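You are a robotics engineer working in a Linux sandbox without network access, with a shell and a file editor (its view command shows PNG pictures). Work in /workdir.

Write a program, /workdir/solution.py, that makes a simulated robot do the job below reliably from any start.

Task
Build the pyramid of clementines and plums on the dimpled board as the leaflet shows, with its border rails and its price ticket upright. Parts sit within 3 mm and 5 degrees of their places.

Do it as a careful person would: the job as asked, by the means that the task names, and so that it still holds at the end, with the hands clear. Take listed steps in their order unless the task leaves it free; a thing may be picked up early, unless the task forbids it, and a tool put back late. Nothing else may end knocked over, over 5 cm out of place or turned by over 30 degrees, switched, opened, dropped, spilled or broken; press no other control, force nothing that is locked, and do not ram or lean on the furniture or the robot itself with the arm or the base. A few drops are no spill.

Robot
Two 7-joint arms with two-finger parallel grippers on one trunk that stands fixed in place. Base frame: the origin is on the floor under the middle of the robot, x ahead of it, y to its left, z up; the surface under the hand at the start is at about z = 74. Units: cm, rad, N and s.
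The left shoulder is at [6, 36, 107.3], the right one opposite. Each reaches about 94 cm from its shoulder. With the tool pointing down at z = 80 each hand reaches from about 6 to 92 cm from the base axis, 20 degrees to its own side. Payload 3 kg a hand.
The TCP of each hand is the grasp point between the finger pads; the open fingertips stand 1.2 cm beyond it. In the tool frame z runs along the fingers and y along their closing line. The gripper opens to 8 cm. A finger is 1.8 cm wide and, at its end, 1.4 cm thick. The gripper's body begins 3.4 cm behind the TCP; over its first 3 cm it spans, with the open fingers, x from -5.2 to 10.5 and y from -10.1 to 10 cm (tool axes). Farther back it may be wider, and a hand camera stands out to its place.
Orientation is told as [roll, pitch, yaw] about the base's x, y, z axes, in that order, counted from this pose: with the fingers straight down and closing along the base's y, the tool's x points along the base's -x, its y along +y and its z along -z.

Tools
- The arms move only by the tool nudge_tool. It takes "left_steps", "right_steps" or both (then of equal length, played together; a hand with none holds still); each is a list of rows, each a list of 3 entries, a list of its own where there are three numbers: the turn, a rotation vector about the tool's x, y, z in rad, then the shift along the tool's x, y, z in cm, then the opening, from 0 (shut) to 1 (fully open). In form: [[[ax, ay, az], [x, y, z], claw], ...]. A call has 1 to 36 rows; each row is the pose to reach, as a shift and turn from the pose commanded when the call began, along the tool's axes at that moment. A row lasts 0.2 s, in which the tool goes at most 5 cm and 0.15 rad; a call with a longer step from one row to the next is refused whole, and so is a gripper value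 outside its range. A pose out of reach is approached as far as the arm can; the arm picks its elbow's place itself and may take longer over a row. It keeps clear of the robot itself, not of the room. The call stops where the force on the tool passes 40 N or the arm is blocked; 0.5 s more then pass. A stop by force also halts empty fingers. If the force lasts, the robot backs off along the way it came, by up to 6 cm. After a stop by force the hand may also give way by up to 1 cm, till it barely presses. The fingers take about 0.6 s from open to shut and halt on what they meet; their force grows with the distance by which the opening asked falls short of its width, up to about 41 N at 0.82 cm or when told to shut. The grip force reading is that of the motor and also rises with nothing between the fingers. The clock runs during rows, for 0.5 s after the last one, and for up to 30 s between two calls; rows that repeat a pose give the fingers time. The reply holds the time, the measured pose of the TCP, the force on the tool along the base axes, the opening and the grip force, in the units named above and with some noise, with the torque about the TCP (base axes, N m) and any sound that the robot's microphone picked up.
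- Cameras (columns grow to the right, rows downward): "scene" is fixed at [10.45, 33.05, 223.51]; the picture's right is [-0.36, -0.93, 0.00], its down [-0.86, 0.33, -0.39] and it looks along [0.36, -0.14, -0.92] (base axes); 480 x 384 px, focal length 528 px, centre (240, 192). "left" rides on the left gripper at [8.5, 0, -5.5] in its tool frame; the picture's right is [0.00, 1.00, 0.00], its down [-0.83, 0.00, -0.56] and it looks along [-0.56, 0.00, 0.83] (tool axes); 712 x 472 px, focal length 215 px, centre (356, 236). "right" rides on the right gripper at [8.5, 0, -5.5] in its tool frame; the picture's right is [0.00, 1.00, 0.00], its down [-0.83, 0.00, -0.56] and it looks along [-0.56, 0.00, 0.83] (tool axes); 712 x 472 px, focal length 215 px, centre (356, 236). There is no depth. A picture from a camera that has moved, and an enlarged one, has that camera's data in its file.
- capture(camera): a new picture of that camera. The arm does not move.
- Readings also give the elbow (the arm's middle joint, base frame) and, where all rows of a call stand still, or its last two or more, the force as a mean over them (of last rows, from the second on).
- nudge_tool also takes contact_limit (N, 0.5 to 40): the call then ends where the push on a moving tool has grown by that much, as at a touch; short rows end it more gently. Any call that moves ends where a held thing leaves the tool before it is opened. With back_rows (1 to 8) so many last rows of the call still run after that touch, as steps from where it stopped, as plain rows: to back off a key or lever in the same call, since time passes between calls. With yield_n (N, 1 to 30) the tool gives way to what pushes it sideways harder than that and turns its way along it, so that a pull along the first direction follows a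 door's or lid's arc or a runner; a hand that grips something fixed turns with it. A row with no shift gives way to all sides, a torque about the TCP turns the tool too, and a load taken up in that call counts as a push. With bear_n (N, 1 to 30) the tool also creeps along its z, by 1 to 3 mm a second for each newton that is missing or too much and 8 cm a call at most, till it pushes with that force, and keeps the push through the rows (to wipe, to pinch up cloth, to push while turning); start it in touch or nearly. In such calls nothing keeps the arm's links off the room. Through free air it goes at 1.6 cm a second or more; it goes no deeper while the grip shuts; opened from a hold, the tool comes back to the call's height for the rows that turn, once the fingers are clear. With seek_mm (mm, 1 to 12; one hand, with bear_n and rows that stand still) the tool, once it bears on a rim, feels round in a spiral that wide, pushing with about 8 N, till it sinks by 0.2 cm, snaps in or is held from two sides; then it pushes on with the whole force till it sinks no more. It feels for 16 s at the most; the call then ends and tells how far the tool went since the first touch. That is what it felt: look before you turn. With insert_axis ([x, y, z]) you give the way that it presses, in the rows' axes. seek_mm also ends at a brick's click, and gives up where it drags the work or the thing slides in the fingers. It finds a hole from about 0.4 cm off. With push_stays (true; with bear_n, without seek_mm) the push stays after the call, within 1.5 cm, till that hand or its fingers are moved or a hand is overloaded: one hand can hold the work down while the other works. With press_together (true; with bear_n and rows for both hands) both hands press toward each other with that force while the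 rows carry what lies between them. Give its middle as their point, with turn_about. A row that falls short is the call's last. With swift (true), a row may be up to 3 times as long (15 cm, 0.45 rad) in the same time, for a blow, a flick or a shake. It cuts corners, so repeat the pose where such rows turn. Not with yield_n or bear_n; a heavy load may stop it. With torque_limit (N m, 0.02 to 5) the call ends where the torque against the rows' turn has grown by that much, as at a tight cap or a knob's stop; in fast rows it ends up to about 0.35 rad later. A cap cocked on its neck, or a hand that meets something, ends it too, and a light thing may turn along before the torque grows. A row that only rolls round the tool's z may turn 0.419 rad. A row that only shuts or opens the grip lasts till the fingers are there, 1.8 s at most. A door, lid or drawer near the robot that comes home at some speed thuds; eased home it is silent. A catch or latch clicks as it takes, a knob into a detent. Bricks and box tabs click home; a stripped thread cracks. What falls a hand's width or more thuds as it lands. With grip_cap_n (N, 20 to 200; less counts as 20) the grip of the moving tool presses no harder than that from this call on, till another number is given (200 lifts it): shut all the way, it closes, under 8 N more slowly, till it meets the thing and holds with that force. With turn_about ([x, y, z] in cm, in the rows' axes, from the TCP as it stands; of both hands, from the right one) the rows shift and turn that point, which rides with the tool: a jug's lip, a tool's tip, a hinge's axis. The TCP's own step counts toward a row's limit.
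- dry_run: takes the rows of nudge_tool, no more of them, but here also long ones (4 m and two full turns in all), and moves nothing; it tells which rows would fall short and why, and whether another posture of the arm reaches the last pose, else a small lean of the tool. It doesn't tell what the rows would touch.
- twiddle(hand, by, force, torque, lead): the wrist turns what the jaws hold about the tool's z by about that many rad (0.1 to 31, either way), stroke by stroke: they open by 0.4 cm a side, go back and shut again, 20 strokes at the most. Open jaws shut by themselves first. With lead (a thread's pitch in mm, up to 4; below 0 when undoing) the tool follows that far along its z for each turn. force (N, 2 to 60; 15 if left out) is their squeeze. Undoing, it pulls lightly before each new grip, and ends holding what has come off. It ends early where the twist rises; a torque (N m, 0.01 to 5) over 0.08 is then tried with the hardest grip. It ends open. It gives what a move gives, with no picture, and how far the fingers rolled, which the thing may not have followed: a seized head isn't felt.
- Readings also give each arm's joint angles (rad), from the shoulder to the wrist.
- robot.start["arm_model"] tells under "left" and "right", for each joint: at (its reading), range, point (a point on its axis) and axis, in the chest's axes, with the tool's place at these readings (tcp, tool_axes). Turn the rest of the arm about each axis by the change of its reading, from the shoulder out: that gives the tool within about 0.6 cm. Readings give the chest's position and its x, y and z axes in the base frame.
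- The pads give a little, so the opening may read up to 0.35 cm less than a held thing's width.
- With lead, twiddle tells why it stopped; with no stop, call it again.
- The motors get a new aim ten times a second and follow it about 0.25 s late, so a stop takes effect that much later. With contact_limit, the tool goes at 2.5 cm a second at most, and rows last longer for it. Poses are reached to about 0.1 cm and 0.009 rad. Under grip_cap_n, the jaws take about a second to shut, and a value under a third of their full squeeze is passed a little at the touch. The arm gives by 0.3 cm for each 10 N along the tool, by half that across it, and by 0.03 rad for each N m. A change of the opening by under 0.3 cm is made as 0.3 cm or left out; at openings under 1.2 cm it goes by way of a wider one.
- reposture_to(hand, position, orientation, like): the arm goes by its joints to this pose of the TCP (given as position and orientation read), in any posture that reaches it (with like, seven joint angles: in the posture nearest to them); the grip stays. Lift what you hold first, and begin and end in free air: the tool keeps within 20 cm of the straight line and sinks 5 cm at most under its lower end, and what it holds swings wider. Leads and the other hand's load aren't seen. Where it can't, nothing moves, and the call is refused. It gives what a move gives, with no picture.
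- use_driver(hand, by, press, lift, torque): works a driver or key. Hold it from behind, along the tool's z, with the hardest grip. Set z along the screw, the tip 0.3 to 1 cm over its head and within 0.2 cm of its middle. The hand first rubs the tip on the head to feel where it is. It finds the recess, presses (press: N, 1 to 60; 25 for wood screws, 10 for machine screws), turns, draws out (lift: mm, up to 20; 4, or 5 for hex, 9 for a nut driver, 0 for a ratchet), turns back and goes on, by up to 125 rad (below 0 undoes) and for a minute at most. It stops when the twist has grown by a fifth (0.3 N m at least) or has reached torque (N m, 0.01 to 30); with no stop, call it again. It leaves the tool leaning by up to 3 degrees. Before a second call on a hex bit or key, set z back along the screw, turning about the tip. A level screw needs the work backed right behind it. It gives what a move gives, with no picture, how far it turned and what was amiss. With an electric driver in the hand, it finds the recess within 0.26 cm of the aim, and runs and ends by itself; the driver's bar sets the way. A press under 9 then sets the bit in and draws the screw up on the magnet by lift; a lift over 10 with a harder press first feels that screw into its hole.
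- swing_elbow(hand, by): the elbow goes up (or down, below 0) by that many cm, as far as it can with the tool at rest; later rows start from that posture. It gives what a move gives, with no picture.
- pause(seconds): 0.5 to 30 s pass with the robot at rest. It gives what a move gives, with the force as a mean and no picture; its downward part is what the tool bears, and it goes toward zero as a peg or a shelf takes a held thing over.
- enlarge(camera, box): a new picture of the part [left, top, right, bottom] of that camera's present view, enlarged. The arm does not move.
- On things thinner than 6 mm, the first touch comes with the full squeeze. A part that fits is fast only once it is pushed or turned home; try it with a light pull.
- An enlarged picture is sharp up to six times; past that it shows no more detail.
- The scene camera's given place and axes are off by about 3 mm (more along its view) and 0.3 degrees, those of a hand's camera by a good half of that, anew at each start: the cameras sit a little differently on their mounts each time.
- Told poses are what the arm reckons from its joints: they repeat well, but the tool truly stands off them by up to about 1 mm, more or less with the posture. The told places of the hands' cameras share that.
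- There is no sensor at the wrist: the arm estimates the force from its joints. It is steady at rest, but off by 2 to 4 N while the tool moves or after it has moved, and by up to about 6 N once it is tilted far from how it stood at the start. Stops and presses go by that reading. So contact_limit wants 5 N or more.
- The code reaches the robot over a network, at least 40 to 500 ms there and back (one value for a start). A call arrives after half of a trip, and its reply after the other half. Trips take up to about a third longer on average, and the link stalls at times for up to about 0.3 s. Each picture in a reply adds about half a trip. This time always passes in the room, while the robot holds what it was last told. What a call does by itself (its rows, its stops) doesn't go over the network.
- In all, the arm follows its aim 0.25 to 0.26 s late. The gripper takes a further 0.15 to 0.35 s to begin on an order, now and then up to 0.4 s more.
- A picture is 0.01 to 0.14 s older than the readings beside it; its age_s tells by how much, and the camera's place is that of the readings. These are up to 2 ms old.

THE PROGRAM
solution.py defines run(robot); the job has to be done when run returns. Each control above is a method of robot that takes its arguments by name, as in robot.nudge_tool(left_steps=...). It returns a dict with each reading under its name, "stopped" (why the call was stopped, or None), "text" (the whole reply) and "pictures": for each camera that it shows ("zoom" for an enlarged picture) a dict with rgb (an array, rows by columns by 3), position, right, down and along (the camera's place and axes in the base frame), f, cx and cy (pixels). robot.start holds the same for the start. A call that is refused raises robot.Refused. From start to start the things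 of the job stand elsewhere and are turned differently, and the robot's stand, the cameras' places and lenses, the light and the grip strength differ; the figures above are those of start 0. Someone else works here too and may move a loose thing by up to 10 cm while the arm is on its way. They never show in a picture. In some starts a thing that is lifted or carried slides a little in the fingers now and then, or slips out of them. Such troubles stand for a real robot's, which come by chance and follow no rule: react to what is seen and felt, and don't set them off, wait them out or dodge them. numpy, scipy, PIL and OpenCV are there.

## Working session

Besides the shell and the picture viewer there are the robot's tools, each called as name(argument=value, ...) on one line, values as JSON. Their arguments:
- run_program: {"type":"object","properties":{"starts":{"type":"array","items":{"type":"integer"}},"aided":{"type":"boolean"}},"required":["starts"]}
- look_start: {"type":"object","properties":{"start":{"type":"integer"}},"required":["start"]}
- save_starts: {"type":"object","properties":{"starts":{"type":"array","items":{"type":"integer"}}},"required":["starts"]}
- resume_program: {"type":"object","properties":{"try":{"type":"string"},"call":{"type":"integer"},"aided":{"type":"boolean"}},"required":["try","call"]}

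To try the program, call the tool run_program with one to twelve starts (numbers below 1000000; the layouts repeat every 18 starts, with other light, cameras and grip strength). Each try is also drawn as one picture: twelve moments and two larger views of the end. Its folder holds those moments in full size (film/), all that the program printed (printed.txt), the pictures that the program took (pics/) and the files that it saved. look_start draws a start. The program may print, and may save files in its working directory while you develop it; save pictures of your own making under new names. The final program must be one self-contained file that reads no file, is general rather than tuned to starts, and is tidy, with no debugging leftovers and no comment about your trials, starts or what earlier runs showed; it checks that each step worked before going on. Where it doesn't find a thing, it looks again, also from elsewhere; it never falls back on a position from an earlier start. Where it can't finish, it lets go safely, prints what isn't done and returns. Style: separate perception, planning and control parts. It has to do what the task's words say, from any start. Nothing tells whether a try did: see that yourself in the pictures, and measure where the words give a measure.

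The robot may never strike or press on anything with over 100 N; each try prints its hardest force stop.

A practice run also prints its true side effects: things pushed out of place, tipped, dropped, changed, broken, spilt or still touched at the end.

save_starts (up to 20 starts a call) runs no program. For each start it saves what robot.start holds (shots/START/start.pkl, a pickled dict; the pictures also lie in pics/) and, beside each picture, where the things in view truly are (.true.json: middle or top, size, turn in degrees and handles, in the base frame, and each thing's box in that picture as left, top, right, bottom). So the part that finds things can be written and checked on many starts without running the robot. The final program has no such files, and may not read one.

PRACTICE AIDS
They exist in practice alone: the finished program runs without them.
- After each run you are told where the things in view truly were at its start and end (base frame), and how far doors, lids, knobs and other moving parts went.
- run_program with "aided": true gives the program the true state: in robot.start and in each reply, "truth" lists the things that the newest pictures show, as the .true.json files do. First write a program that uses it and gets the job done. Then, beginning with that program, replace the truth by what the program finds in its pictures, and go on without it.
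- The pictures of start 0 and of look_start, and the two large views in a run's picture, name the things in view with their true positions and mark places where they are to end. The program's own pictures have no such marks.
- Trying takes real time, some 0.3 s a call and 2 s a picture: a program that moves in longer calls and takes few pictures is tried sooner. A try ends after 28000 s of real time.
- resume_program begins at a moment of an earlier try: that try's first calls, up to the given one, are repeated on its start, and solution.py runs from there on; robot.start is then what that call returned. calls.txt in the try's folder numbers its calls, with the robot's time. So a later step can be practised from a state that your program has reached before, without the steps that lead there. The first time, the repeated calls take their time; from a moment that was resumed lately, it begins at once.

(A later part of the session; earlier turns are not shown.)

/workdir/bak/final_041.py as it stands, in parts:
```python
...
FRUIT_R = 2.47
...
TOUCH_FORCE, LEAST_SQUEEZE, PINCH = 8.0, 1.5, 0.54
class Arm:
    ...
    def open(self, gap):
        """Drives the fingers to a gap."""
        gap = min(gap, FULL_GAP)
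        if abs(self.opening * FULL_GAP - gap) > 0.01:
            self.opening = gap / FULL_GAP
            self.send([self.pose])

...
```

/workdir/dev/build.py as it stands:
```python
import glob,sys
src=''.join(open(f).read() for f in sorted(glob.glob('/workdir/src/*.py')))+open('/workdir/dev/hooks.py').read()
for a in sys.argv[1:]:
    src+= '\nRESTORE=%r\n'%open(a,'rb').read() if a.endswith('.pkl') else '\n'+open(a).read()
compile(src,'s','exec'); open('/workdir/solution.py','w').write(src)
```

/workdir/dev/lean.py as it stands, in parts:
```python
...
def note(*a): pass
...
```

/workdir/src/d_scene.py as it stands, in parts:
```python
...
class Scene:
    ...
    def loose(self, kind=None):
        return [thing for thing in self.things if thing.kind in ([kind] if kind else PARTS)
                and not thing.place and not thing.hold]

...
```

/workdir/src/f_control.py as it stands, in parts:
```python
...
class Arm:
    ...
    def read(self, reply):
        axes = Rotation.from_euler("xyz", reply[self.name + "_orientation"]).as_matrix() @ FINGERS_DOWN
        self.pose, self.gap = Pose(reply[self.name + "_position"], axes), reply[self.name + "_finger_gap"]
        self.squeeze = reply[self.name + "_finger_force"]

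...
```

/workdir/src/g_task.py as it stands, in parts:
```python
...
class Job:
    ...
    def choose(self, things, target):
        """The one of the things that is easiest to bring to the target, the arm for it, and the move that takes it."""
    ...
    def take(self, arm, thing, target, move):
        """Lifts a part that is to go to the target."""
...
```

resume_program(try="041_start321", call=260)

```text
start 321: the program ran to its end; ended at 568 s after 19 calls; force stops 0; side effects: py plum9 broken; picture: runs/051_start321/film.png
truly, at the start (base frame, cm): dimpled display board middle [47.4, 9.4, 76.7], turned 93.0 degrees; green border rail middle [34.9, -16.1, 75.4], turned 70.0 degrees; green border rail middle [42.0, -18.0, 75.4], turned -90.0 degrees; white border rail middle [46.8, -22.2, 75.4], turned -95.0 degrees; white border rail middle [52.4, -18.0, 75.4], turned -90.0 degrees; clementine middle [41.9, 64.5, 76.4], turned 130.0 degrees; clementine middle [33.6, 41.3, 76.4], turned -102.0 degrees; clementine middle [43.6, 35.6, 77.1], turned 95.0 degrees; clementine middle [43.5, 28.7, 77.1], turned 12.0 degrees; clementine middle [60.4, 58.1, 76.4], turned -119.0 degrees; clementine middle [50.3, 42.4, 77.1], turned 48.0 degrees; clementine middle [31.1, 52.9, 76.4], turned -168.0 degrees; clementine middle [73.0, 48.8, 76.4], turned 132.0 degrees; clementine middle [72.1, 37.7, 76.4], turned 67.0 degrees; clementine middle [57.2, 42.4, 77.1], turned -90.0 degrees; plum middle [59.8, -9.6, 77.1], turned 142.0 degrees
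truly, at the end (base frame, cm): dimpled display board middle [45.1, 9.3, 76.7], turned 93.0 degrees; green border rail middle [34.4, 8.8, 77.6], turned 93.0 degrees; green border rail middle [53.1, 9.8, 77.6], turned -87.0 degrees; white border rail middle [44.3, -0.1, 77.6], turned -177.0 degrees; white border rail middle [43.3, 18.6, 77.6], turned -177.0 degrees; clementine middle [49.6, 4.0, 78.3], turned 104.0 degrees; clementine middle [44.0, 3.6, 78.3], turned -62.0 degrees; clementine middle [43.5, 14.8, 78.3], turned 38.0 degrees; clementine middle [38.2, 9.0, 78.3], turned 46.0 degrees; clementine middle [49.1, 15.2, 78.3], turned -119.0 degrees; clementine middle [49.3, 9.5, 78.3], turned 20.0 degrees; clementine middle [38.5, 3.4, 78.3], turned 113.0 degrees; clementine middle [43.8, 9.3, 78.3], turned 106.0 degrees; clementine middle [72.1, 37.7, 76.4], turned 67.0 degrees; clementine middle [38.0, 14.5, 78.3], turned -59.0 degrees; plum middle [59.8, -9.6, 77.0], turned 140.0 degrees
528.0 3.79/21.5 stopped in row 1 (right hand): the held thing left the tool; the commanded pose is now the measured one 4.31/0.0 4.31/0.1 4.31/0.1 4.31/0.1 4.31/0.1
4.85 4.81/0.1
4.7 4.70/0.0
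4.55 4.51/0.1
4.4 4.42/0.0
4.25 4.21/0.3
4.1 3.98/4.8
```

```bash
cd /workdir && cat > dev/pinch2.sh <<'X'
cat > /workdir/solution.py <<E
def run(robot):
    def f(r): return "%.2f/%.1f" % (r["right_finger_gap"], r["right_finger_force"])
    def go(g, s=(0, 0, 0), n=1): return robot.nudge_tool(right_steps=[[[0, 0, 0], [c * (k + 1) / n for c in s], g / 8] for k in range(n)])
    for s in $1:
        go(6.5, s, 3); r = go(${2:-4.5}); q = robot.pause(seconds=1.5)
        print(s, f(r), f(q), r["stopped"], q["right_contact_force"], q["right_position"])
        if q["right_finger_force"] < 1: break
        go(6.5); go(6.5, [-c for c in s], 3)
    go(6.5)
E
X
sh dev/pinch2.sh "[(0,0,-0.5),(0,0,0.4),(0.4,0,0),(-0.4,0,0),(0,0.2,0),(0,-0.2,0),(0,0,0)]"
```

```text
(no output)
```

resume_program(try="041_start321", call=260)

```text
start 321: the program ran to its end; ended at 532 s after 4 calls; force stops 0; side effects: py plum9 broken; picture: runs/052_start321/film.png
truly, at the start (base frame, cm): dimpled display board middle [47.4, 9.4, 76.7], turned 93.0 degrees; green border rail middle [34.9, -16.1, 75.4], turned 70.0 degrees; green border rail middle [42.0, -18.0, 75.4], turned -90.0 degrees; white border rail middle [46.8, -22.2, 75.4], turned -95.0 degrees; white border rail middle [52.4, -18.0, 75.4], turned -90.0 degrees; clementine middle [41.9, 64.5, 76.4], turned 130.0 degrees; clementine middle [33.6, 41.3, 76.4], turned -102.0 degrees; clementine middle [43.6, 35.6, 77.1], turned 95.0 degrees; clementine middle [43.5, 28.7, 77.1], turned 12.0 degrees; clementine middle [60.4, 58.1, 76.4], turned -119.0 degrees; clementine middle [50.3, 42.4, 77.1], turned 48.0 degrees; clementine middle [31.1, 52.9, 76.4], turned -168.0 degrees; clementine middle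 [73.0, 48.8, 76.4], turned 132.0 degrees; clementine middle [72.1, 37.7, 76.4], turned 67.0 degrees; clementine middle [57.2, 42.4, 77.1], turned -90.0 degrees; plum middle [59.8, -9.6, 77.1], turned 142.0 degrees
truly, at the end (base frame, cm): dimpled display board middle [45.1, 9.3, 76.7], turned 93.0 degrees; green border rail middle [34.4, 8.8, 77.6], turned 93.0 degrees; green border rail middle [53.1, 9.8, 77.6], turned -87.0 degrees; white border rail middle [44.3, -0.1, 77.6], turned -177.0 degrees; white border rail middle [43.3, 18.6, 77.6], turned -177.0 degrees; clementine middle [49.6, 4.0, 78.3], turned 104.0 degrees; clementine middle [44.0, 3.6, 78.3], turned -62.0 degrees; clementine middle [43.5, 14.8, 78.3], turned 38.0 degrees; clementine middle [38.2, 9.0, 78.3], turned 46.0 degrees; clementine middle [49.1, 15.2, 78.3], turned -119.0 degrees; clementine middle [49.3, 9.5, 78.3], turned 20.0 degrees; clementine middle [38.5, 3.4, 78.3], turned 113.0 degrees; clementine middle [43.8, 9.3, 78.3], turned 106.0 degrees; clementine middle [72.1, 37.7, 76.4], turned 67.0 degrees; clementine middle [38.0, 14.5, 78.3], turned -59.0 degrees; plum middle [59.8, -9.6, 77.0], turned 140.0 degrees
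(0, 0, -0.5) 3.98/20.1 4.52/0.1 stopped in row 1 (right hand): the held thing left the tool; the commanded pose is now the measured one [0.2, 1.3, -1.1] [59.77, -9.61, 78.07]
```

```bash
cd /workdir && ls runs | tail -5 && cat solution.py | head -12 && md5sum bak/final_041.py && ls bak
```

```text
048_start330
049_start321
050_start321
051_start321
052_start321
def run(robot):
    def f(r): return "%.2f/%.1f" % (r["right_finger_gap"], r["right_finger_force"])
    def go(g, s=(0, 0, 0), n=1): return robot.nudge_tool(right_steps=[[[0, 0, 0], [c * (k + 1) / n for c in s], g / 8] for k in range(n)])
    for s in [(0,0,-0.5),(0,0,0.4),(0.4,0,0),(-0.4,0,0),(0,0.2,0),(0,-0.2,0),(0,0,0)]:
        go(6.5, s, 3); r = go(4.5); q = robot.pause(seconds=1.5)
        print(s, f(r), f(q), r["stopped"], q["right_contact_force"], q["right_position"])
        if q["right_finger_force"] < 1: break
        go(6.5); go(6.5, [-c for c in s], 3)
    go(6.5)
e61b25625b0b78d8b6873f969c6bbb22  bak/final_041.py
final_041.py
src_034
src_036
src_041
src_before_flat
src_before_roll
src_light
```

```bash
cd /workdir && cat > solution.py <<'E'
def run(robot):
    def f(r): return "%.2f/%.1f" % (r["right_finger_gap"], r["right_finger_force"])
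    r = robot.nudge_tool(right_steps=[[[0, 0, 0], [0, 0, 0], 4.36 / 8]], grip_cap_n=20)
    print(r["t"], f(r), r["stopped"], *[f(robot.pause(seconds=s)) for s in (0.5, 0.5, 1, 10)])
    robot.nudge_tool(right_steps=[[[0, 0, 0], [0, 0, 0], 6 / 8]])
E
```

```text
(no output)
```

resume_program(try="041_start321", call=260)

```text
start 321: the program ran to its end; ended at 545 s after 6 calls; force stops 0; side effects: none; picture: runs/053_start321/film.png
truly, at the start (base frame, cm): dimpled display board middle [47.4, 9.4, 76.7], turned 93.0 degrees; green border rail middle [34.9, -16.1, 75.4], turned 70.0 degrees; green border rail middle [42.0, -18.0, 75.4], turned -90.0 degrees; white border rail middle [46.8, -22.2, 75.4], turned -95.0 degrees; white border rail middle [52.4, -18.0, 75.4], turned -90.0 degrees; clementine middle [41.9, 64.5, 76.4], turned 130.0 degrees; clementine middle [33.6, 41.3, 76.4], turned -102.0 degrees; clementine middle [43.6, 35.6, 77.1], turned 95.0 degrees; clementine middle [43.5, 28.7, 77.1], turned 12.0 degrees; clementine middle [60.4, 58.1, 76.4], turned -119.0 degrees; clementine middle [50.3, 42.4, 77.1], turned 48.0 degrees; clementine middle [31.1, 52.9, 76.4], turned -168.0 degrees; clementine middle [73.0, 48.8, 76.4], turned 132.0 degrees; clementine middle [72.1, 37.7, 76.4], turned 67.0 degrees; clementine middle [57.2, 42.4, 77.1], turned -90.0 degrees; plum middle [59.8, -9.6, 77.1], turned 142.0 degrees
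truly, at the end (base frame, cm): dimpled display board middle [45.1, 9.3, 76.7], turned 93.0 degrees; green border rail middle [34.4, 8.8, 77.6], turned 93.0 degrees; green border rail middle [53.1, 9.8, 77.6], turned -87.0 degrees; white border rail middle [44.3, -0.1, 77.6], turned -177.0 degrees; white border rail middle [43.3, 18.6, 77.6], turned -177.0 degrees; clementine middle [49.6, 4.0, 78.3], turned 104.0 degrees; clementine middle [44.0, 3.6, 78.3], turned -62.0 degrees; clementine middle [43.5, 14.8, 78.3], turned 38.0 degrees; clementine middle [38.2, 9.0, 78.3], turned 46.0 degrees; clementine middle [49.1, 15.2, 78.3], turned -119.0 degrees; clementine middle [49.3, 9.5, 78.3], turned 20.0 degrees; clementine middle [38.5, 3.4, 78.3], turned 113.0 degrees; clementine middle [43.8, 9.3, 78.3], turned 106.0 degrees; clementine middle [72.1, 37.7, 76.4], turned 67.0 degrees; clementine middle [38.0, 14.5, 78.3], turned -59.0 degrees; plum middle [59.8, -9.7, 77.1], turned 141.0 degrees
528.9 4.51/13.0 None 4.51/12.4 4.51/13.2 4.51/12.8 4.51/12.7
```

```bash
cd /workdir && cat > solution.py <<'E'
def run(robot):
    def f(r): return "%.2f/%.1f" % (r["right_finger_gap"], r["right_finger_force"])
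    def go(g): return robot.nudge_tool(right_steps=[[[0, 0, 0], [0, 0, 0], g / 8]], grip_cap_n=20)
    for g in (4.75, 4.68, 4.62, 4.55, 4.5, 4.45, 4.4, 4.36, 4.55, 4.28):
        t = go(5.6)["t"]; r = go(g)
        print(g, round(r["t"] - t, 1), f(r), r["stopped"], *[f(robot.pause(seconds=s)) for s in (0.5, 2)])
    go(6)
E
```

```text
(no output)
```

resume_program(try="041_start321", call=260)

```text
start 321: the program ran to its end; ended at 591 s after 41 calls; force stops 0; side effects: py plum9 broken; picture: runs/054_start321/film.png
truly, at the start (base frame, cm): dimpled display board middle [47.4, 9.4, 76.7], turned 93.0 degrees; green border rail middle [34.9, -16.1, 75.4], turned 70.0 degrees; green border rail middle [42.0, -18.0, 75.4], turned -90.0 degrees; white border rail middle [46.8, -22.2, 75.4], turned -95.0 degrees; white border rail middle [52.4, -18.0, 75.4], turned -90.0 degrees; clementine middle [41.9, 64.5, 76.4], turned 130.0 degrees; clementine middle [33.6, 41.3, 76.4], turned -102.0 degrees; clementine middle [43.6, 35.6, 77.1], turned 95.0 degrees; clementine middle [43.5, 28.7, 77.1], turned 12.0 degrees; clementine middle [60.4, 58.1, 76.4], turned -119.0 degrees; clementine middle [50.3, 42.4, 77.1], turned 48.0 degrees; clementine middle [31.1, 52.9, 76.4], turned -168.0 degrees; clementine middle [73.0, 48.8, 76.4], turned 132.0 degrees; clementine middle [72.1, 37.7, 76.4], turned 67.0 degrees; clementine middle [57.2, 42.4, 77.1], turned -90.0 degrees; plum middle [59.8, -9.6, 77.1], turned 142.0 degrees
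truly, at the end (base frame, cm): dimpled display board middle [45.1, 9.3, 76.7], turned 93.0 degrees; green border rail middle [34.4, 8.8, 77.6], turned 93.0 degrees; green border rail middle [53.1, 9.8, 77.6], turned -87.0 degrees; white border rail middle [44.3, -0.1, 77.6], turned -177.0 degrees; white border rail middle [43.3, 18.6, 77.6], turned -177.0 degrees; clementine middle [49.6, 4.0, 78.3], turned 104.0 degrees; clementine middle [44.0, 3.6, 78.3], turned -62.0 degrees; clementine middle [43.5, 14.8, 78.3], turned 38.0 degrees; clementine middle [38.2, 9.0, 78.3], turned 46.0 degrees; clementine middle [49.1, 15.2, 78.3], turned -119.0 degrees; clementine middle [49.3, 9.5, 78.3], turned 20.0 degrees; clementine middle [38.5, 3.4, 78.3], turned 113.0 degrees; clementine middle [43.8, 9.3, 78.3], turned 106.0 degrees; clementine middle [72.1, 37.7, 76.4], turned 67.0 degrees; clementine middle [38.0, 14.5, 78.3], turned -59.0 degrees; plum middle [59.8, -9.6, 77.0], turned 138.0 degrees
4.75 1.4 4.79/2.7 None 4.79/3.5 4.79/3.1
4.68 1.6 4.12/17.8 stopped in row 1 (right hand): the held thing left the tool; the commanded pose is now the measured one 4.68/0.1 4.68/0.0
4.62 1.2 4.78/0.0 None 4.78/0.0 4.78/0.0
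4.55 1.2 4.52/0.6 None 4.52/0.1 4.52/0.8
4.5 1.2 4.54/0.4 None 4.54/0.7 4.54/0.1
4.45 2.1 4.40/0.0 None 4.40/0.0 4.40/0.0
4.4 1.7 4.40/0.1 None 4.40/0.0 4.40/0.2
4.36 1.4 4.32/0.5 None 4.33/0.4 4.32/0.6
4.55 1.2 4.52/0.0 None 4.52/0.0 4.52/0.1
4.28 1.4 4.42/0.1 None 4.42/0.0 4.42/0.1
```

```bash
cd /workdir && cat > dev/pinch3.sh <<'X'
cat > /workdir/solution.py <<E
def run(robot):
    def f(r): return "%.2f/%.1f" % (r["right_finger_gap"], r["right_finger_force"])
    def go(*gaps, **k): return robot.nudge_tool(right_steps=[[[0, 0, 0], [0, 0, 0], g / 8] for g in gaps], **k)
    for gaps, k in $1:
        t = go(7.2)["t"]; r = go(*gaps, **k); q = robot.pause(seconds=1.5)
        print(gaps, k, round(r["t"] - t, 1), f(r), f(q), r["stopped"])
        if q["right_finger_force"] < 1: break
    go(6)
E
X
sh dev/pinch3.sh "[((g,), dict(grip_cap_n=20)) for g in (4.47, 4.43, 4.4, 4.36, 4.32, 4.28)] + [((g,), dict(grip_cap_n=200)) for g in (4.28, 4.36, 4.45, 4.55)]"
```

```text
(no output)
```

resume_program(try="041_start321", call=260)

```text
start 321: the program ran to its end; ended at 572 s after 25 calls; force stops 0; side effects: py plum9 broken; picture: runs/055_start321/film.png
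truly, at the start (base frame, cm): dimpled display board middle [47.4, 9.4, 76.7], turned 93.0 degrees; green border rail middle [34.9, -16.1, 75.4], turned 70.0 degrees; green border rail middle [42.0, -18.0, 75.4], turned -90.0 degrees; white border rail middle [46.8, -22.2, 75.4], turned -95.0 degrees; white border rail middle [52.4, -18.0, 75.4], turned -90.0 degrees; clementine middle [41.9, 64.5, 76.4], turned 130.0 degrees; clementine middle [33.6, 41.3, 76.4], turned -102.0 degrees; clementine middle [43.6, 35.6, 77.1], turned 95.0 degrees; clementine middle [43.5, 28.7, 77.1], turned 12.0 degrees; clementine middle [60.4, 58.1, 76.4], turned -119.0 degrees; clementine middle [50.3, 42.4, 77.1], turned 48.0 degrees; clementine middle [31.1, 52.9, 76.4], turned -168.0 degrees; clementine middle [73.0, 48.8, 76.4], turned 132.0 degrees; clementine middle [72.1, 37.7, 76.4], turned 67.0 degrees; clementine middle [57.2, 42.4, 77.1], turned -90.0 degrees; plum middle [59.8, -9.6, 77.1], turned 142.0 degrees
truly, at the end (base frame, cm): dimpled display board middle [45.1, 9.3, 76.7], turned 93.0 degrees; green border rail middle [34.4, 8.8, 77.6], turned 93.0 degrees; green border rail middle [53.1, 9.8, 77.6], turned -87.0 degrees; white border rail middle [44.3, -0.1, 77.6], turned -177.0 degrees; white border rail middle [43.3, 18.6, 77.6], turned -177.0 degrees; clementine middle [49.6, 4.0, 78.3], turned 104.0 degrees; clementine middle [44.0, 3.6, 78.3], turned -62.0 degrees; clementine middle [43.5, 14.8, 78.3], turned 38.0 degrees; clementine middle [38.2, 9.0, 78.3], turned 46.0 degrees; clementine middle [49.1, 15.2, 78.3], turned -119.0 degrees; clementine middle [49.3, 9.5, 78.3], turned 20.0 degrees; clementine middle [38.5, 3.4, 78.3], turned 113.0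 degrees; clementine middle [43.8, 9.3, 78.3], turned 106.0 degrees; clementine middle [72.1, 37.7, 76.4], turned 67.0 degrees; clementine middle [38.0, 14.5, 78.3], turned -59.0 degrees; plum middle [59.8, -9.6, 77.0], turned 139.0 degrees
(4.47,) {'grip_cap_n': 20} 2.3 4.58/10.2 4.58/11.0 None
(4.43,) {'grip_cap_n': 20} 2.6 4.58/10.8 4.58/10.2 None
(4.4,) {'grip_cap_n': 20} 2.2 4.58/11.2 4.57/11.7 None
(4.36,) {'grip_cap_n': 20} 2.7 4.54/12.0 4.54/12.9 None
(4.32,) {'grip_cap_n': 20} 2.8 4.49/13.0 4.49/13.2 None
(4.28,) {'grip_cap_n': 20} 2.3 4.48/14.3 4.46/13.2 None
(4.28,) {'grip_cap_n': 200} 1.9 4.42/10.5 4.42/10.1 None
(4.36,) {'grip_cap_n': 200} 1.9 4.01/26.4 4.40/0.1 stopped in row 1 (right hand): the held thing left the tool; the commanded pose is now the measured one
```

```bash
cd /workdir && cat > dev/x5.py <<'E'

def _build(self):
    scene = self.scene
    for k, thing in enumerate(list(scene.loose("plum"))):
        cap = 20 if k % 2 == 0 else 200
        def shut(arm, thing):
            wide = arm.opening
            def go(o): return arm.robot.nudge_tool(**{arm.name + "_steps": [[[0, 0, 0], [0, 0, 0], o]]}, grip_cap_n=cap)
            out = []
            for g in (4.62, 4.57, 4.52, 4.47, 4.42, 4.36):
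                r = go(g / 8); q = arm.robot.pause(seconds=1.0)
                f = lambda r: "%.2f/%.1f" % (r[arm.name + "_finger_gap"], r[arm.name + "_finger_force"])
                event = r["stopped"] or (q[arm.name + "_finger_force"] < 1.5 and r[arm.name + "_finger_force"] > 3) or q[arm.name + "_finger_gap"] < g - 0.1
                out.append(f(r) + ("," + f(q) + " EVENT" if event else ""))
                arm.read(go(wide))
                if event: break
            note("PLUM", cap, "%.1f" % (wide * 8), *out)
            return False
        Arm.shut = shut
        choice = self.choose([thing], thing.pose) if thing in scene.things else None
        if choice:
            self.take(choice[1], thing, thing.pose, choice[2])
Job.build = _build
E
python3 dev/build.py dev/x5.py && tail -5 solution.py
```

```text
        Arm.shut = shut
        choice = self.choose([thing], thing.pose) if thing in scene.things else None
        if choice:
            self.take(choice[1], thing, thing.pose, choice[2])
Job.build = _build
```

run_program(starts=[321,326,327,329,330,324,325,328])

```text
start 321: the program ran to its end; ended at 173 s after 81 calls; force stops 0; side effects: py plum9 broken; py plum10 broken; py plum11 broken; picture: runs/056_start321/film.png
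truly, at the start (base frame, cm): dimpled display board middle [47.4, 9.4, 76.7], turned 93.0 degrees; green border rail middle [34.9, -16.1, 75.4], turned 70.0 degrees; green border rail middle [42.0, -18.0, 75.4], turned -90.0 degrees; white border rail middle [46.8, -22.2, 75.4], turned -95.0 degrees; white border rail middle [52.4, -18.0, 75.4], turned -90.0 degrees; clementine middle [41.9, 64.5, 76.4], turned 130.0 degrees; clementine middle [33.6, 41.3, 76.4], turned -102.0 degrees; clementine middle [43.6, 35.6, 77.1], turned 95.0 degrees; clementine middle [43.5, 28.7, 77.1], turned 12.0 degrees; clementine middle [60.4, 58.1, 76.4], turned -119.0 degrees; clementine middle [50.3, 42.4, 77.1], turned 48.0 degrees; clementine middle [31.1, 52.9, 76.4], turned -168.0 degrees; clementine middle [73.0, 48.8, 76.4], turned 132.0 degrees; clementine middle [72.1, 37.7, 76.4], turned 67.0 degrees; clementine middle [57.2, 42.4, 77.1], turned -90.0 degrees; plum middle [59.8, -9.6, 77.1], turned 142.0 degrees
truly, at the end (base frame, cm): dimpled display board middle [47.4, 9.4, 76.7], turned 93.0 degrees; green border rail middle [34.9, -16.1, 75.4], turned 70.0 degrees; green border rail middle [42.0, -18.0, 75.4], turned -90.0 degrees; white border rail middle [46.8, -22.2, 75.4], turned -95.0 degrees; white border rail middle [52.4, -18.0, 75.4], turned -90.0 degrees; clementine middle [41.9, 64.5, 76.4], turned 130.0 degrees; clementine middle [33.6, 41.3, 76.4], turned -102.0 degrees; clementine middle [43.6, 35.6, 77.1], turned 95.0 degrees; clementine middle [43.5, 28.7, 77.1], turned 12.0 degrees; clementine middle [60.4, 58.1, 76.4], turned -119.0 degrees; clementine middle [50.3, 42.4, 77.1], turned 48.0 degrees; clementine middle [31.1, 52.9, 76.4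], turned -168.0 degrees; clementine middle [73.0, 48.8, 76.4], turned 132.0 degrees; clementine middle [72.1, 37.7, 76.4], turned 67.0 degrees; clementine middle [57.2, 42.4, 77.1], turned -90.0 degrees; plum middle [59.8, -9.7, 77.0], turned 138.0 degrees
The pyramid is built.
SUMMARY 81 calls 173 s

start 326: the program ran to its end; ended at 178 s after 79 calls; force stops 0; side effects: py plum12 broken; picture: runs/056_start326/film.png
truly, at the start (base frame, cm): dimpled display board middle [53.3, 8.1, 76.7], turned -92.0 degrees; green border rail middle [38.8, -16.0, 75.4], turned -89.0 degrees; green border rail middle [47.6, -37.1, 75.4], turned -172.0 degrees; white border rail middle [43.1, -15.7, 75.4], turned -94.0 degrees; white border rail middle [50.7, -22.0, 75.4], turned -97.0 degrees; clementine middle [39.5, 53.1, 76.4], turned 146.0 degrees; clementine middle [79.4, 48.2, 76.4], turned 79.0 degrees; clementine middle [48.9, 36.4, 77.1], turned 96.0 degrees; clementine middle [40.0, 28.2, 76.4], turned -37.0 degrees; clementine middle [55.3, 50.1, 77.1], turned -69.0 degrees; clementine middle [55.8, 64.3, 76.4], turned 164.0 degrees; clementine middle [55.5, 36.5, 77.1], turned 58.0 degrees; clementine middle [55.7, 29.7, 77.1], turned -73.0 degrees; clementine middle [74.1, 60.8, 76.4], turned -90.0 degrees; clementine middle [62.2, 43.5, 77.1], turned -89.0 degrees; plum middle [65.3, -9.8, 77.1], turned 145.0 degrees
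truly, at the end (base frame, cm): dimpled display board middle [53.3, 8.1, 76.7], turned -92.0 degrees; green border rail middle [38.8, -16.0, 75.4], turned -89.0 degrees; green border rail middle [47.6, -37.1, 75.4], turned -172.0 degrees; white border rail middle [43.1, -15.7, 75.4], turned -94.0 degrees; white border rail middle [50.7, -22.0, 75.4], turned -97.0 degrees; clementine middle [39.5, 53.1, 76.4], turned 146.0 degrees; clementine middle [79.4, 48.2, 76.4], turned 79.0 degrees; clementine middle [48.9, 36.4, 77.1], turned 96.0 degrees; clementine middle [40.0, 28.2, 76.4], turned -37.0 degrees; clementine middle [55.3, 50.1, 77.1], turned -69.0 degrees; clementine middle [55.8, 64.3, 76.4], turned 164.0 degrees; clementine middle [55.5, 36.5, 77.1], turned 58.0 degrees; clementine middle [55.7, 29.7, 77.1], turned -73.0 degrees; clementine middle [62.2, 43.5, 77.1], turned -89.0 degrees; plum middle [65.3, -9.8, 77.0], turned 142.0 degrees; plum middle [74.1, -16.3, 76.4], turned -147.0 degrees
The pyramid is built.
SUMMARY 79 calls 178 s

start 327: the program ran to its end; ended at 223 s after 122 calls; force stops 0; side effects: none; picture: runs/056_start327/film.png
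truly, at the start (base frame, cm): dimpled display board middle [62.0, 5.3, 76.7], turned 87.0 degrees; green border rail middle [52.1, -20.8, 75.4], turned -96.0 degrees; green border rail middle [57.6, -20.6, 75.4], turned -91.0 degrees; white border rail middle [61.7, -22.4, 75.4], turned -90.0 degrees; white border rail middle [67.0, -21.1, 75.4], turned -92.0 degrees; clementine middle [57.0, 46.2, 77.1], turned -161.0 degrees; clementine middle [47.9, 27.7, 76.4], turned -81.0 degrees; clementine middle [57.0, 32.6, 77.1], turned 95.0 degrees; clementine middle [57.0, 25.8, 77.1], turned 13.0 degrees; clementine middle [61.6, 57.1, 76.4], turned 157.0 degrees; clementine middle [51.0, 56.2, 76.4], turned 89.0 degrees; clementine middle [63.7, 32.6, 77.1], turned 57.0 degrees; clementine middle [86.9, 41.2, 76.4], turned 160.0 degrees; clementine middle [48.7, 45.8, 76.4], turned 0.0 degrees; clementine middle [70.6, 39.4, 77.1], turned -90.0 degrees; plum middle [85.3, -38.0, 76.4], turned -163.0 degrees
truly, at the end (base frame, cm): dimpled display board middle [62.0, 5.3, 76.7], turned 87.0 degrees; green border rail middle [52.1, -20.8, 75.4], turned -96.0 degrees; green border rail middle [57.6, -20.6, 75.4], turned -91.0 degrees; white border rail middle [61.7, -22.4, 75.4], turned -90.0 degrees; white border rail middle [67.0, -21.1, 75.4], turned -92.0 degrees; clementine middle [57.0, 46.2, 77.1], turned -161.0 degrees; clementine middle [47.9, 27.7, 76.4], turned -81.0 degrees; clementine middle [57.0, 32.6, 77.1], turned 95.0 degrees; clementine middle [57.0, 25.8, 77.1], turned 13.0 degrees; clementine middle [61.6, 57.1, 76.4], turned 157.0 degrees; clementine middle [51.0, 56.2, 76.4], turned 89.0 degrees; clementine middle [63.7, 32.6, 77.1],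 turned 57.0 degrees; clementine middle [86.9, 41.2, 76.4], turned 160.0 degrees; clementine middle [70.6, 39.4, 77.1], turned -90.0 degrees; plum middle [85.3, -38.0, 76.4], turned -163.0 degrees; plum middle [84.6, -30.2, 76.4], turned -46.0 degrees
The pyramid is built.
SUMMARY 122 calls 223 s

start 329: the program ran to its end; ended at 199 s after 72 calls; force stops 0; side effects: py plum9 broken; picture: runs/056_start329/film.png
truly, at the start (base frame, cm): dimpled display board middle [69.5, -8.2, 76.7], turned -91.0 degrees; green border rail middle [54.5, -33.6, 75.4], turned -86.0 degrees; green border rail middle [67.7, -32.9, 75.4], turned 96.0 degrees; white border rail middle [53.3, -10.1, 75.4], turned -92.0 degrees; white border rail middle [72.4, -33.0, 75.4], turned -90.0 degrees; clementine middle [60.4, 48.7, 76.4], turned -157.0 degrees; clementine middle [83.6, 43.9, 76.4], turned -67.0 degrees; clementine middle [62.6, 21.3, 77.1], turned 92.0 degrees; clementine middle [54.3, 33.6, 76.4], turned 7.0 degrees; clementine middle [70.6, 45.5, 76.4], turned 172.0 degrees; clementine middle [69.6, 27.8, 77.1], turned 46.0 degrees; clementine middle [69.2, 21.0, 77.1], turned 54.0 degrees; clementine middle [54.0, 16.9, 76.4], turned 121.0 degrees; clementine middle [76.7, 34.3, 77.1], turned -75.0 degrees; clementine middle [92.8, 32.9, 76.4], turned 143.0 degrees; plum middle [79.1, -25.5, 77.1], turned 146.0 degrees
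truly, at the end (base frame, cm): dimpled display board middle [69.5, -8.2, 76.7], turned -91.0 degrees; green border rail middle [54.5, -33.6, 75.4], turned -86.0 degrees; green border rail middle [67.7, -32.9, 75.4], turned 96.0 degrees; white border rail middle [53.3, -10.1, 75.4], turned -92.0 degrees; white border rail middle [72.4, -33.0, 75.4], turned -90.0 degrees; clementine middle [60.4, 48.7, 76.4], turned -157.0 degrees; clementine middle [83.6, 43.9, 76.4], turned -67.0 degrees; clementine middle [62.6, 21.3, 77.1], turned 92.0 degrees; clementine middle [54.3, 33.6, 76.4], turned 7.0 degrees; clementine middle [70.6, 45.5, 76.4], turned 172.0 degrees; clementine middle [69.6, 27.8, 77.1], turned 46.0 degrees; clementine middle [69.2, 21.0, 77.1], turned 54.0 degrees; clementine middle [54.0, 16.9, 76.4], turned 121.0 degrees; clementine middle [76.7, 34.3, 77.1], turned -75.0 degrees; clementine middle [92.8, 32.9, 76.4], turned 143.0 degrees; plum middle [79.0, -25.4, 77.0], turned 143.0 degrees
The pyramid is built.
SUMMARY 72 calls 199 s

start 330: the program ran to its end; ended at 286 s after 125 calls; force stops 0; side effects: none; picture: runs/056_start330/film.png
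truly, at the start (base frame, cm): dimpled display board middle [52.1, 9.5, 76.7], turned -75.0 degrees; green border rail middle [42.9, -20.6, 75.4], turned -87.0 degrees; green border rail middle [47.0, -18.0, 75.4], turned -90.0 degrees; white border rail middle [51.8, -19.8, 75.4], turned -91.0 degrees; white border rail middle [56.4, -21.8, 75.4], turned -86.0 degrees; clementine middle [55.9, 62.1, 76.4], turned 50.0 degrees; clementine middle [38.9, 36.5, 76.4], turned 111.0 degrees; clementine middle [47.0, 37.6, 77.1], turned 95.0 degrees; clementine middle [47.0, 30.8, 77.1], turned 13.0 degrees; clementine middle [53.7, 51.2, 77.1], turned -71.0 degrees; clementine middle [38.7, 44.6, 76.4], turned 39.0 degrees; clementine middle [53.7, 37.6, 77.1], turned 57.0 degrees; clementine middle [53.8, 30.8, 77.1], turned -74.0 degrees; clementine middle [76.1, 49.8, 76.4], turned -172.0 degrees; clementine middle [76.2, 38.6, 76.4], turned -165.0 degrees; plum middle [65.3, -9.8, 77.1], turned 145.0 degrees
truly, at the end (base frame, cm): dimpled display board middle [52.1, 9.5, 76.7], turned -75.0 degrees; green border rail middle [42.9, -20.6, 75.4], turned -87.0 degrees; green border rail middle [47.0, -18.0, 75.4], turned -90.0 degrees; white border rail middle [51.8, -19.8, 75.4], turned -91.0 degrees; white border rail middle [56.4, -21.8, 75.4], turned -86.0 degrees; clementine middle [55.9, 62.1, 76.4], turned 50.0 degrees; clementine middle [38.9, 36.5, 76.4], turned 111.0 degrees; clementine middle [47.0, 37.6, 77.1], turned 95.0 degrees; clementine middle [47.0, 30.8, 77.1], turned 13.0 degrees; clementine middle [53.7, 51.2, 77.1], turned -71.0 degrees; clementine middle [38.7, 44.6, 76.4], turned 39.0 degrees; clementine middle [53.7, 37.6, 77.1],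 turned 57.0 degrees; clementine middle [53.8, 30.8, 77.1], turned -74.0 degrees; clementine middle [76.1, 49.8, 76.4], turned -172.0 degrees; clementine middle [76.2, 38.6, 76.4], turned -165.0 degrees; plum middle [65.2, -9.8, 77.1], turned 142.0 degrees
The pyramid is built.
SUMMARY 125 calls 286 s

start 324: the program ran to its end; ended at 245 s after 117 calls; force stops 0; side effects: none; picture: runs/056_start324/film.png
truly, at the start (base frame, cm): dimpled display board middle [62.3, 8.2, 76.7], turned -93.0 degrees; green border rail middle [51.6, -25.6, 75.4], turned -84.0 degrees; green border rail middle [57.9, -22.1, 75.4], turned -88.0 degrees; white border rail middle [62.2, -21.4, 75.4], turned -89.0 degrees; white border rail middle [66.4, -21.7, 75.4], turned -90.0 degrees; clementine middle [57.0, 46.2, 77.1], turned -161.0 degrees; clementine middle [57.0, 39.4, 77.1], turned -160.0 degrees; clementine middle [48.3, 40.0, 76.4], turned 46.0 degrees; clementine middle [48.5, 27.6, 76.4], turned -134.0 degrees; clementine middle [63.8, 46.2, 77.1], turned -71.0 degrees; clementine middle [48.9, 48.0, 76.4], turned 1.0 degrees; clementine middle [63.7, 32.6, 77.1], turned 57.0 degrees; clementine middle [63.8, 25.8, 77.1], turned -74.0 degrees; clementine middle [71.9, 56.8, 76.4], turned -7.0 degrees; clementine middle [89.5, 33.1, 76.4], turned 53.0 degrees; plum middle [85.9, -21.3, 76.4], turned -134.0 degrees
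truly, at the end (base frame, cm): dimpled display board middle [62.3, 8.2, 76.7], turned -93.0 degrees; green border rail middle [51.6, -25.6, 75.4], turned -84.0 degrees; green border rail middle [57.9, -22.1, 75.4], turned -88.0 degrees; white border rail middle [62.2, -21.4, 75.4], turned -89.0 degrees; white border rail middle [66.4, -21.7, 75.4], turned -90.0 degrees; clementine middle [57.0, 46.2, 77.1], turned -161.0 degrees; clementine middle [57.0, 39.4, 77.1], turned -160.0 degrees; clementine middle [48.3, 40.0, 76.4], turned 46.0 degrees; clementine middle [48.5, 27.6, 76.4], turned -134.0 degrees; clementine middle [63.8, 46.2, 77.1], turned -71.0 degrees; clementine middle [48.9, 48.0, 76.4], turned 1.0 degrees; clementine middle [63.7, 32.6, 77.1], turned 57.0 degrees; clementine middle [63.8, 25.8, 77.1], turned -74.0 degrees; clementine middle [71.9, 56.8, 76.4], turned -7.0 degrees; clementine middle [89.5, 33.1, 76.4], turned 53.0 degrees; plum middle [85.4, -21.9, 76.4], turned -133.0 degrees
The pyramid is built.
SUMMARY 117 calls 245 s

start 325: the program ran to its end; ended at 236 s after 128 calls; force stops 0; side effects: none; picture: runs/056_start325/film.png
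truly, at the start (base frame, cm): dimpled display board middle [60.7, 14.2, 76.7], turned 1.0 degrees; green border rail middle [52.0, -18.1, 75.4], turned -96.0 degrees; green border rail middle [57.6, -11.6, 75.4], turned -95.0 degrees; white border rail middle [62.8, -13.7, 75.4], turned -94.0 degrees; white border rail middle [67.9, -12.7, 75.4], turned -92.0 degrees; clementine middle [56.5, 69.4, 76.4], turned 101.0 degrees; clementine middle [49.1, 57.8, 76.4], turned -118.0 degrees; clementine middle [58.4, 40.9, 77.1], turned 96.0 degrees; clementine middle [58.5, 34.1, 77.1], turned 14.0 degrees; clementine middle [64.8, 54.7, 77.1], turned -70.0 degrees; clementine middle [64.9, 47.9, 77.1], turned 50.0 degrees; clementine middle [65.1, 41.1, 77.1], turned 58.0 degrees; clementine middle [86.2, 59.1, 76.4], turned -96.0 degrees; clementine middle [63.9, 66.8, 76.4], turned 171.0 degrees; clementine middle [48.5, 34.5, 76.4], turned -6.0 degrees; plum middle [76.3, -8.0, 77.1], turned 143.0 degrees
truly, at the end (base frame, cm): dimpled display board middle [60.7, 14.2, 76.7], turned 1.0 degrees; green border rail middle [52.0, -18.1, 75.4], turned -96.0 degrees; green border rail middle [57.6, -11.6, 75.4], turned -95.0 degrees; white border rail middle [62.8, -13.7, 75.4], turned -94.0 degrees; white border rail middle [67.9, -12.7, 75.4], turned -92.0 degrees; clementine middle [56.5, 69.4, 76.4], turned 101.0 degrees; clementine middle [49.1, 57.8, 76.4], turned -118.0 degrees; clementine middle [58.4, 40.9, 77.1], turned 96.0 degrees; clementine middle [58.5, 34.1, 77.1], turned 14.0 degrees; clementine middle [64.8, 54.7, 77.1], turned -70.0 degrees; clementine middle [64.9, 47.9, 77.1], turned 50.0 degrees; clementine middle [65.1, 41.1, 77.1],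 turned 58.0 degrees; clementine middle [86.2, 59.1, 76.4], turned -96.0 degrees; clementine middle [63.9, 66.8, 76.4], turned 171.0 degrees; clementine middle [48.5, 34.5, 76.4], turned -6.0 degrees; plum middle [76.3, -7.9, 77.1], turned 140.0 degrees
The pyramid is built.
SUMMARY 128 calls 236 s

start 328: the program ran to its end; ended at 239 s after 122 calls; force stops 0; side effects: py plum10 broken; picture: runs/056_start328/film.png
truly, at the start (base frame, cm): dimpled display board middle [61.7, 8.1, 76.7], turned -97.0 degrees; green border rail middle [49.4, -23.6, 75.4], turned -91.0 degrees; green border rail middle [53.8, -27.0, 75.4], turned -90.0 degrees; white border rail middle [59.2, -24.0, 75.4], turned -91.0 degrees; white border rail middle [59.0, -8.8, 75.4], turned -171.0 degrees; clementine middle [82.0, 56.6, 76.4], turned 168.0 degrees; clementine middle [52.5, 56.9, 76.4], turned -110.0 degrees; clementine middle [57.0, 32.6, 77.1], turned 95.0 degrees; clementine middle [57.0, 25.8, 77.1], turned 13.0 degrees; clementine middle [46.9, 44.3, 76.4], turned -150.0 degrees; clementine middle [88.6, 37.2, 76.4], turned 96.0 degrees; clementine middle [47.1, 36.0, 76.4], turned 138.0 degrees; clementine middle [63.8, 25.8, 77.1], turned -74.0 degrees; clementine middle [66.1, 57.8, 76.4], turned 163.0 degrees; clementine middle [49.7, 26.9, 76.4], turned 55.0 degrees; plum middle [87.5, -21.3, 76.4], turned 80.0 degrees
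truly, at the end (base frame, cm): dimpled display board middle [61.7, 8.1, 76.7], turned -97.0 degrees; green border rail middle [49.4, -23.6, 75.4], turned -91.0 degrees; green border rail middle [53.8, -27.0, 75.4], turned -90.0 degrees; white border rail middle [59.2, -24.0, 75.4], turned -91.0 degrees; white border rail middle [59.0, -8.8, 75.4], turned -171.0 degrees; clementine middle [82.0, 56.6, 76.4], turned 168.0 degrees; clementine middle [52.5, 56.9, 76.4], turned -110.0 degrees; clementine middle [57.0, 32.6, 77.1], turned 95.0 degrees; clementine middle [57.0, 25.8, 77.1], turned 13.0 degrees; clementine middle [46.9, 44.3, 76.4], turned -150.0 degrees; clementine middle [88.6, 37.2, 76.4], turned 96.0 degrees; clementine middle [47.1, 36.0, 76.4], turned 138.0 degrees; clementine middle [63.8, 25.8, 77.1], turned -74.0 degrees; clementine middle [66.1, 57.8, 76.4], turned 163.0 degrees; clementine middle [49.7, 26.9, 76.4], turned 55.0 degrees; plum middle [86.8, -22.0, 76.4], turned 81.0 degrees
The pyramid is built.
SUMMARY 122 calls 239 s
```

```bash
cd /workdir && for f in runs/056_*/log.txt; do echo $f; grep PLUM $f | sed 's/^\[[0-9 ]*\] PLUM//'; done
```

```text
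runs/056_start321/log.txt
 20 7.2 4.70/7.2 4.69/7.2 4.61/10.7 4.54/3.0 4.43/5.1,4.43/6.0 EVENT
 200 7.2 4.68/6.4 4.02/18.9,4.54/0.1 EVENT
 20 7.2 4.68/6.6 4.68/7.2 4.54/1.6,4.56/3.8 EVENT
 200 7.2 4.19/22.8,4.61/0.0 EVENT
runs/056_start324/log.txt
 20 7.2 4.72/6.6 4.75/5.8 4.68/7.9 4.68/8.6 4.63/9.7 4.61/12.3
 200 7.2 4.77/5.9 4.72/7.9 4.72/6.8 4.65/10.4 4.63/11.7 4.62/12.2
 20 7.2 4.70/13.1 4.56/3.7,4.56/4.0 EVENT
 200 7.9 4.75/5.7 4.75/6.6 4.70/8.3 4.68/10.6 4.65/10.5 4.63/12.2
runs/056_start325/log.txt
 20 7.2 4.82/5.4 4.79/6.6 4.76/7.6 4.73/9.7 4.73/10.4 4.70/10.7
 200 7.9 4.79/4.1 4.76/5.2 4.76/6.6 4.73/7.6 4.68/8.6 4.70/8.9
 20 7.2 4.84/5.9 4.79/7.1 4.79/7.2 4.76/8.6 4.73/10.2 4.70/10.8
 200 7.2 4.82/4.5 4.76/6.4 4.76/6.7 4.73/7.4 4.70/9.3 4.68/10.2
runs/056_start326/log.txt
 20 7.2 4.32/20.4,4.63/0.9 EVENT
 200 7.2 4.75/5.9 4.69/8.5 4.69/7.9 4.63/9.9 4.60/11.2 4.60/13.3
 20 7.2 4.65/11.1,4.67/0.0 EVENT
 200 7.2 4.58/26.1,4.68/0.7 EVENT
runs/056_start327/log.txt
 20 7.2 4.76/4.5 4.72/6.1 4.72/5.8 4.68/8.2 4.64/10.1 4.64/9.4
 200 7.2 4.80/5.8 4.76/8.0 4.72/8.4 4.68/9.4 4.68/10.6 4.68/11.3
 20 7.2 4.76/6.1 4.76/6.1 4.70/8.9 4.72/8.9 4.68/10.0 4.64/10.8
 200 7.2 4.66/8.3 4.68/4.5 4.68/5.0 4.64/6.1 4.58/8.3 4.56/8.2
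runs/056_start328/log.txt
 20 7.9 4.72/4.9 4.66/7.6 4.66/8.1 4.66/7.8 4.62/10.4 4.55/14.6
 200 7.2 4.72/5.0 4.69/6.6 4.67/7.2 4.66/7.7 4.62/10.0 4.60/11.6
 20 7.9 4.68/9.8,4.66/0.0 EVENT
 200 7.2 4.70/6.5 4.68/7.1 4.67/7.6 4.67/8.0 4.62/10.7 4.58/12.4
runs/056_start329/log.txt
 20 7.2 4.26/14.8,4.60/0.4 EVENT
 200 7.9 4.41/19.4,4.67/0.9 EVENT
 20 7.9 4.64/23.8,4.33/16.6 EVENT
 200 7.2 4.64/0.9,4.67/1.9 EVENT
runs/056_start330/log.txt
 20 7.2 4.70/9.4 4.66/2.3 4.63/3.5 4.60/4.8 4.58/4.3 4.54/6.6
 200 7.2 4.75/5.8 4.73/5.1 4.72/6.9 4.69/8.0 4.63/9.7 4.63/9.6
 20 7.2 4.76/3.9 4.70/5.0 4.67/5.8 4.66/6.7 4.63/9.2 4.62/9.9
 200 7.9 4.78/4.5 4.73/6.1 4.70/6.2 4.66/8.2 4.66/8.2 4.63/9.8
```

```bash
cd /workdir && sed -i 's/for g in (4.62, 4.57, 4.52, 4.47, 4.42, 4.36):/for g in (4.4, 4.4, 4.4, 4.4, 4.42, 4.44, 4.46, 4.48):/' dev/x5.py && python3 - <<'E'
import re
s=open('/workdir/bak/final_041.py').read()
print(re.findall(r'.*PINCH.*',s), re.findall(r'.*2 \* FRUIT_R.*',s))
E
python3 dev/build.py dev/x5.py
```

```text
['TOUCH_FORCE, LEAST_SQUEEZE, PINCH = 8.0, 1.5, 0.54', '        self.open(thing.width - PINCH if thing.kind in FRUITS or thing.flat else 0.0)'] ['         "clementine": 2 * FRUIT_R, "plum": 2 * FRUIT_R}', '    rise = np.sqrt((2 * FRUIT_R) ** 2 - DIMPLE_PITCH ** 2 / 2)']
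```

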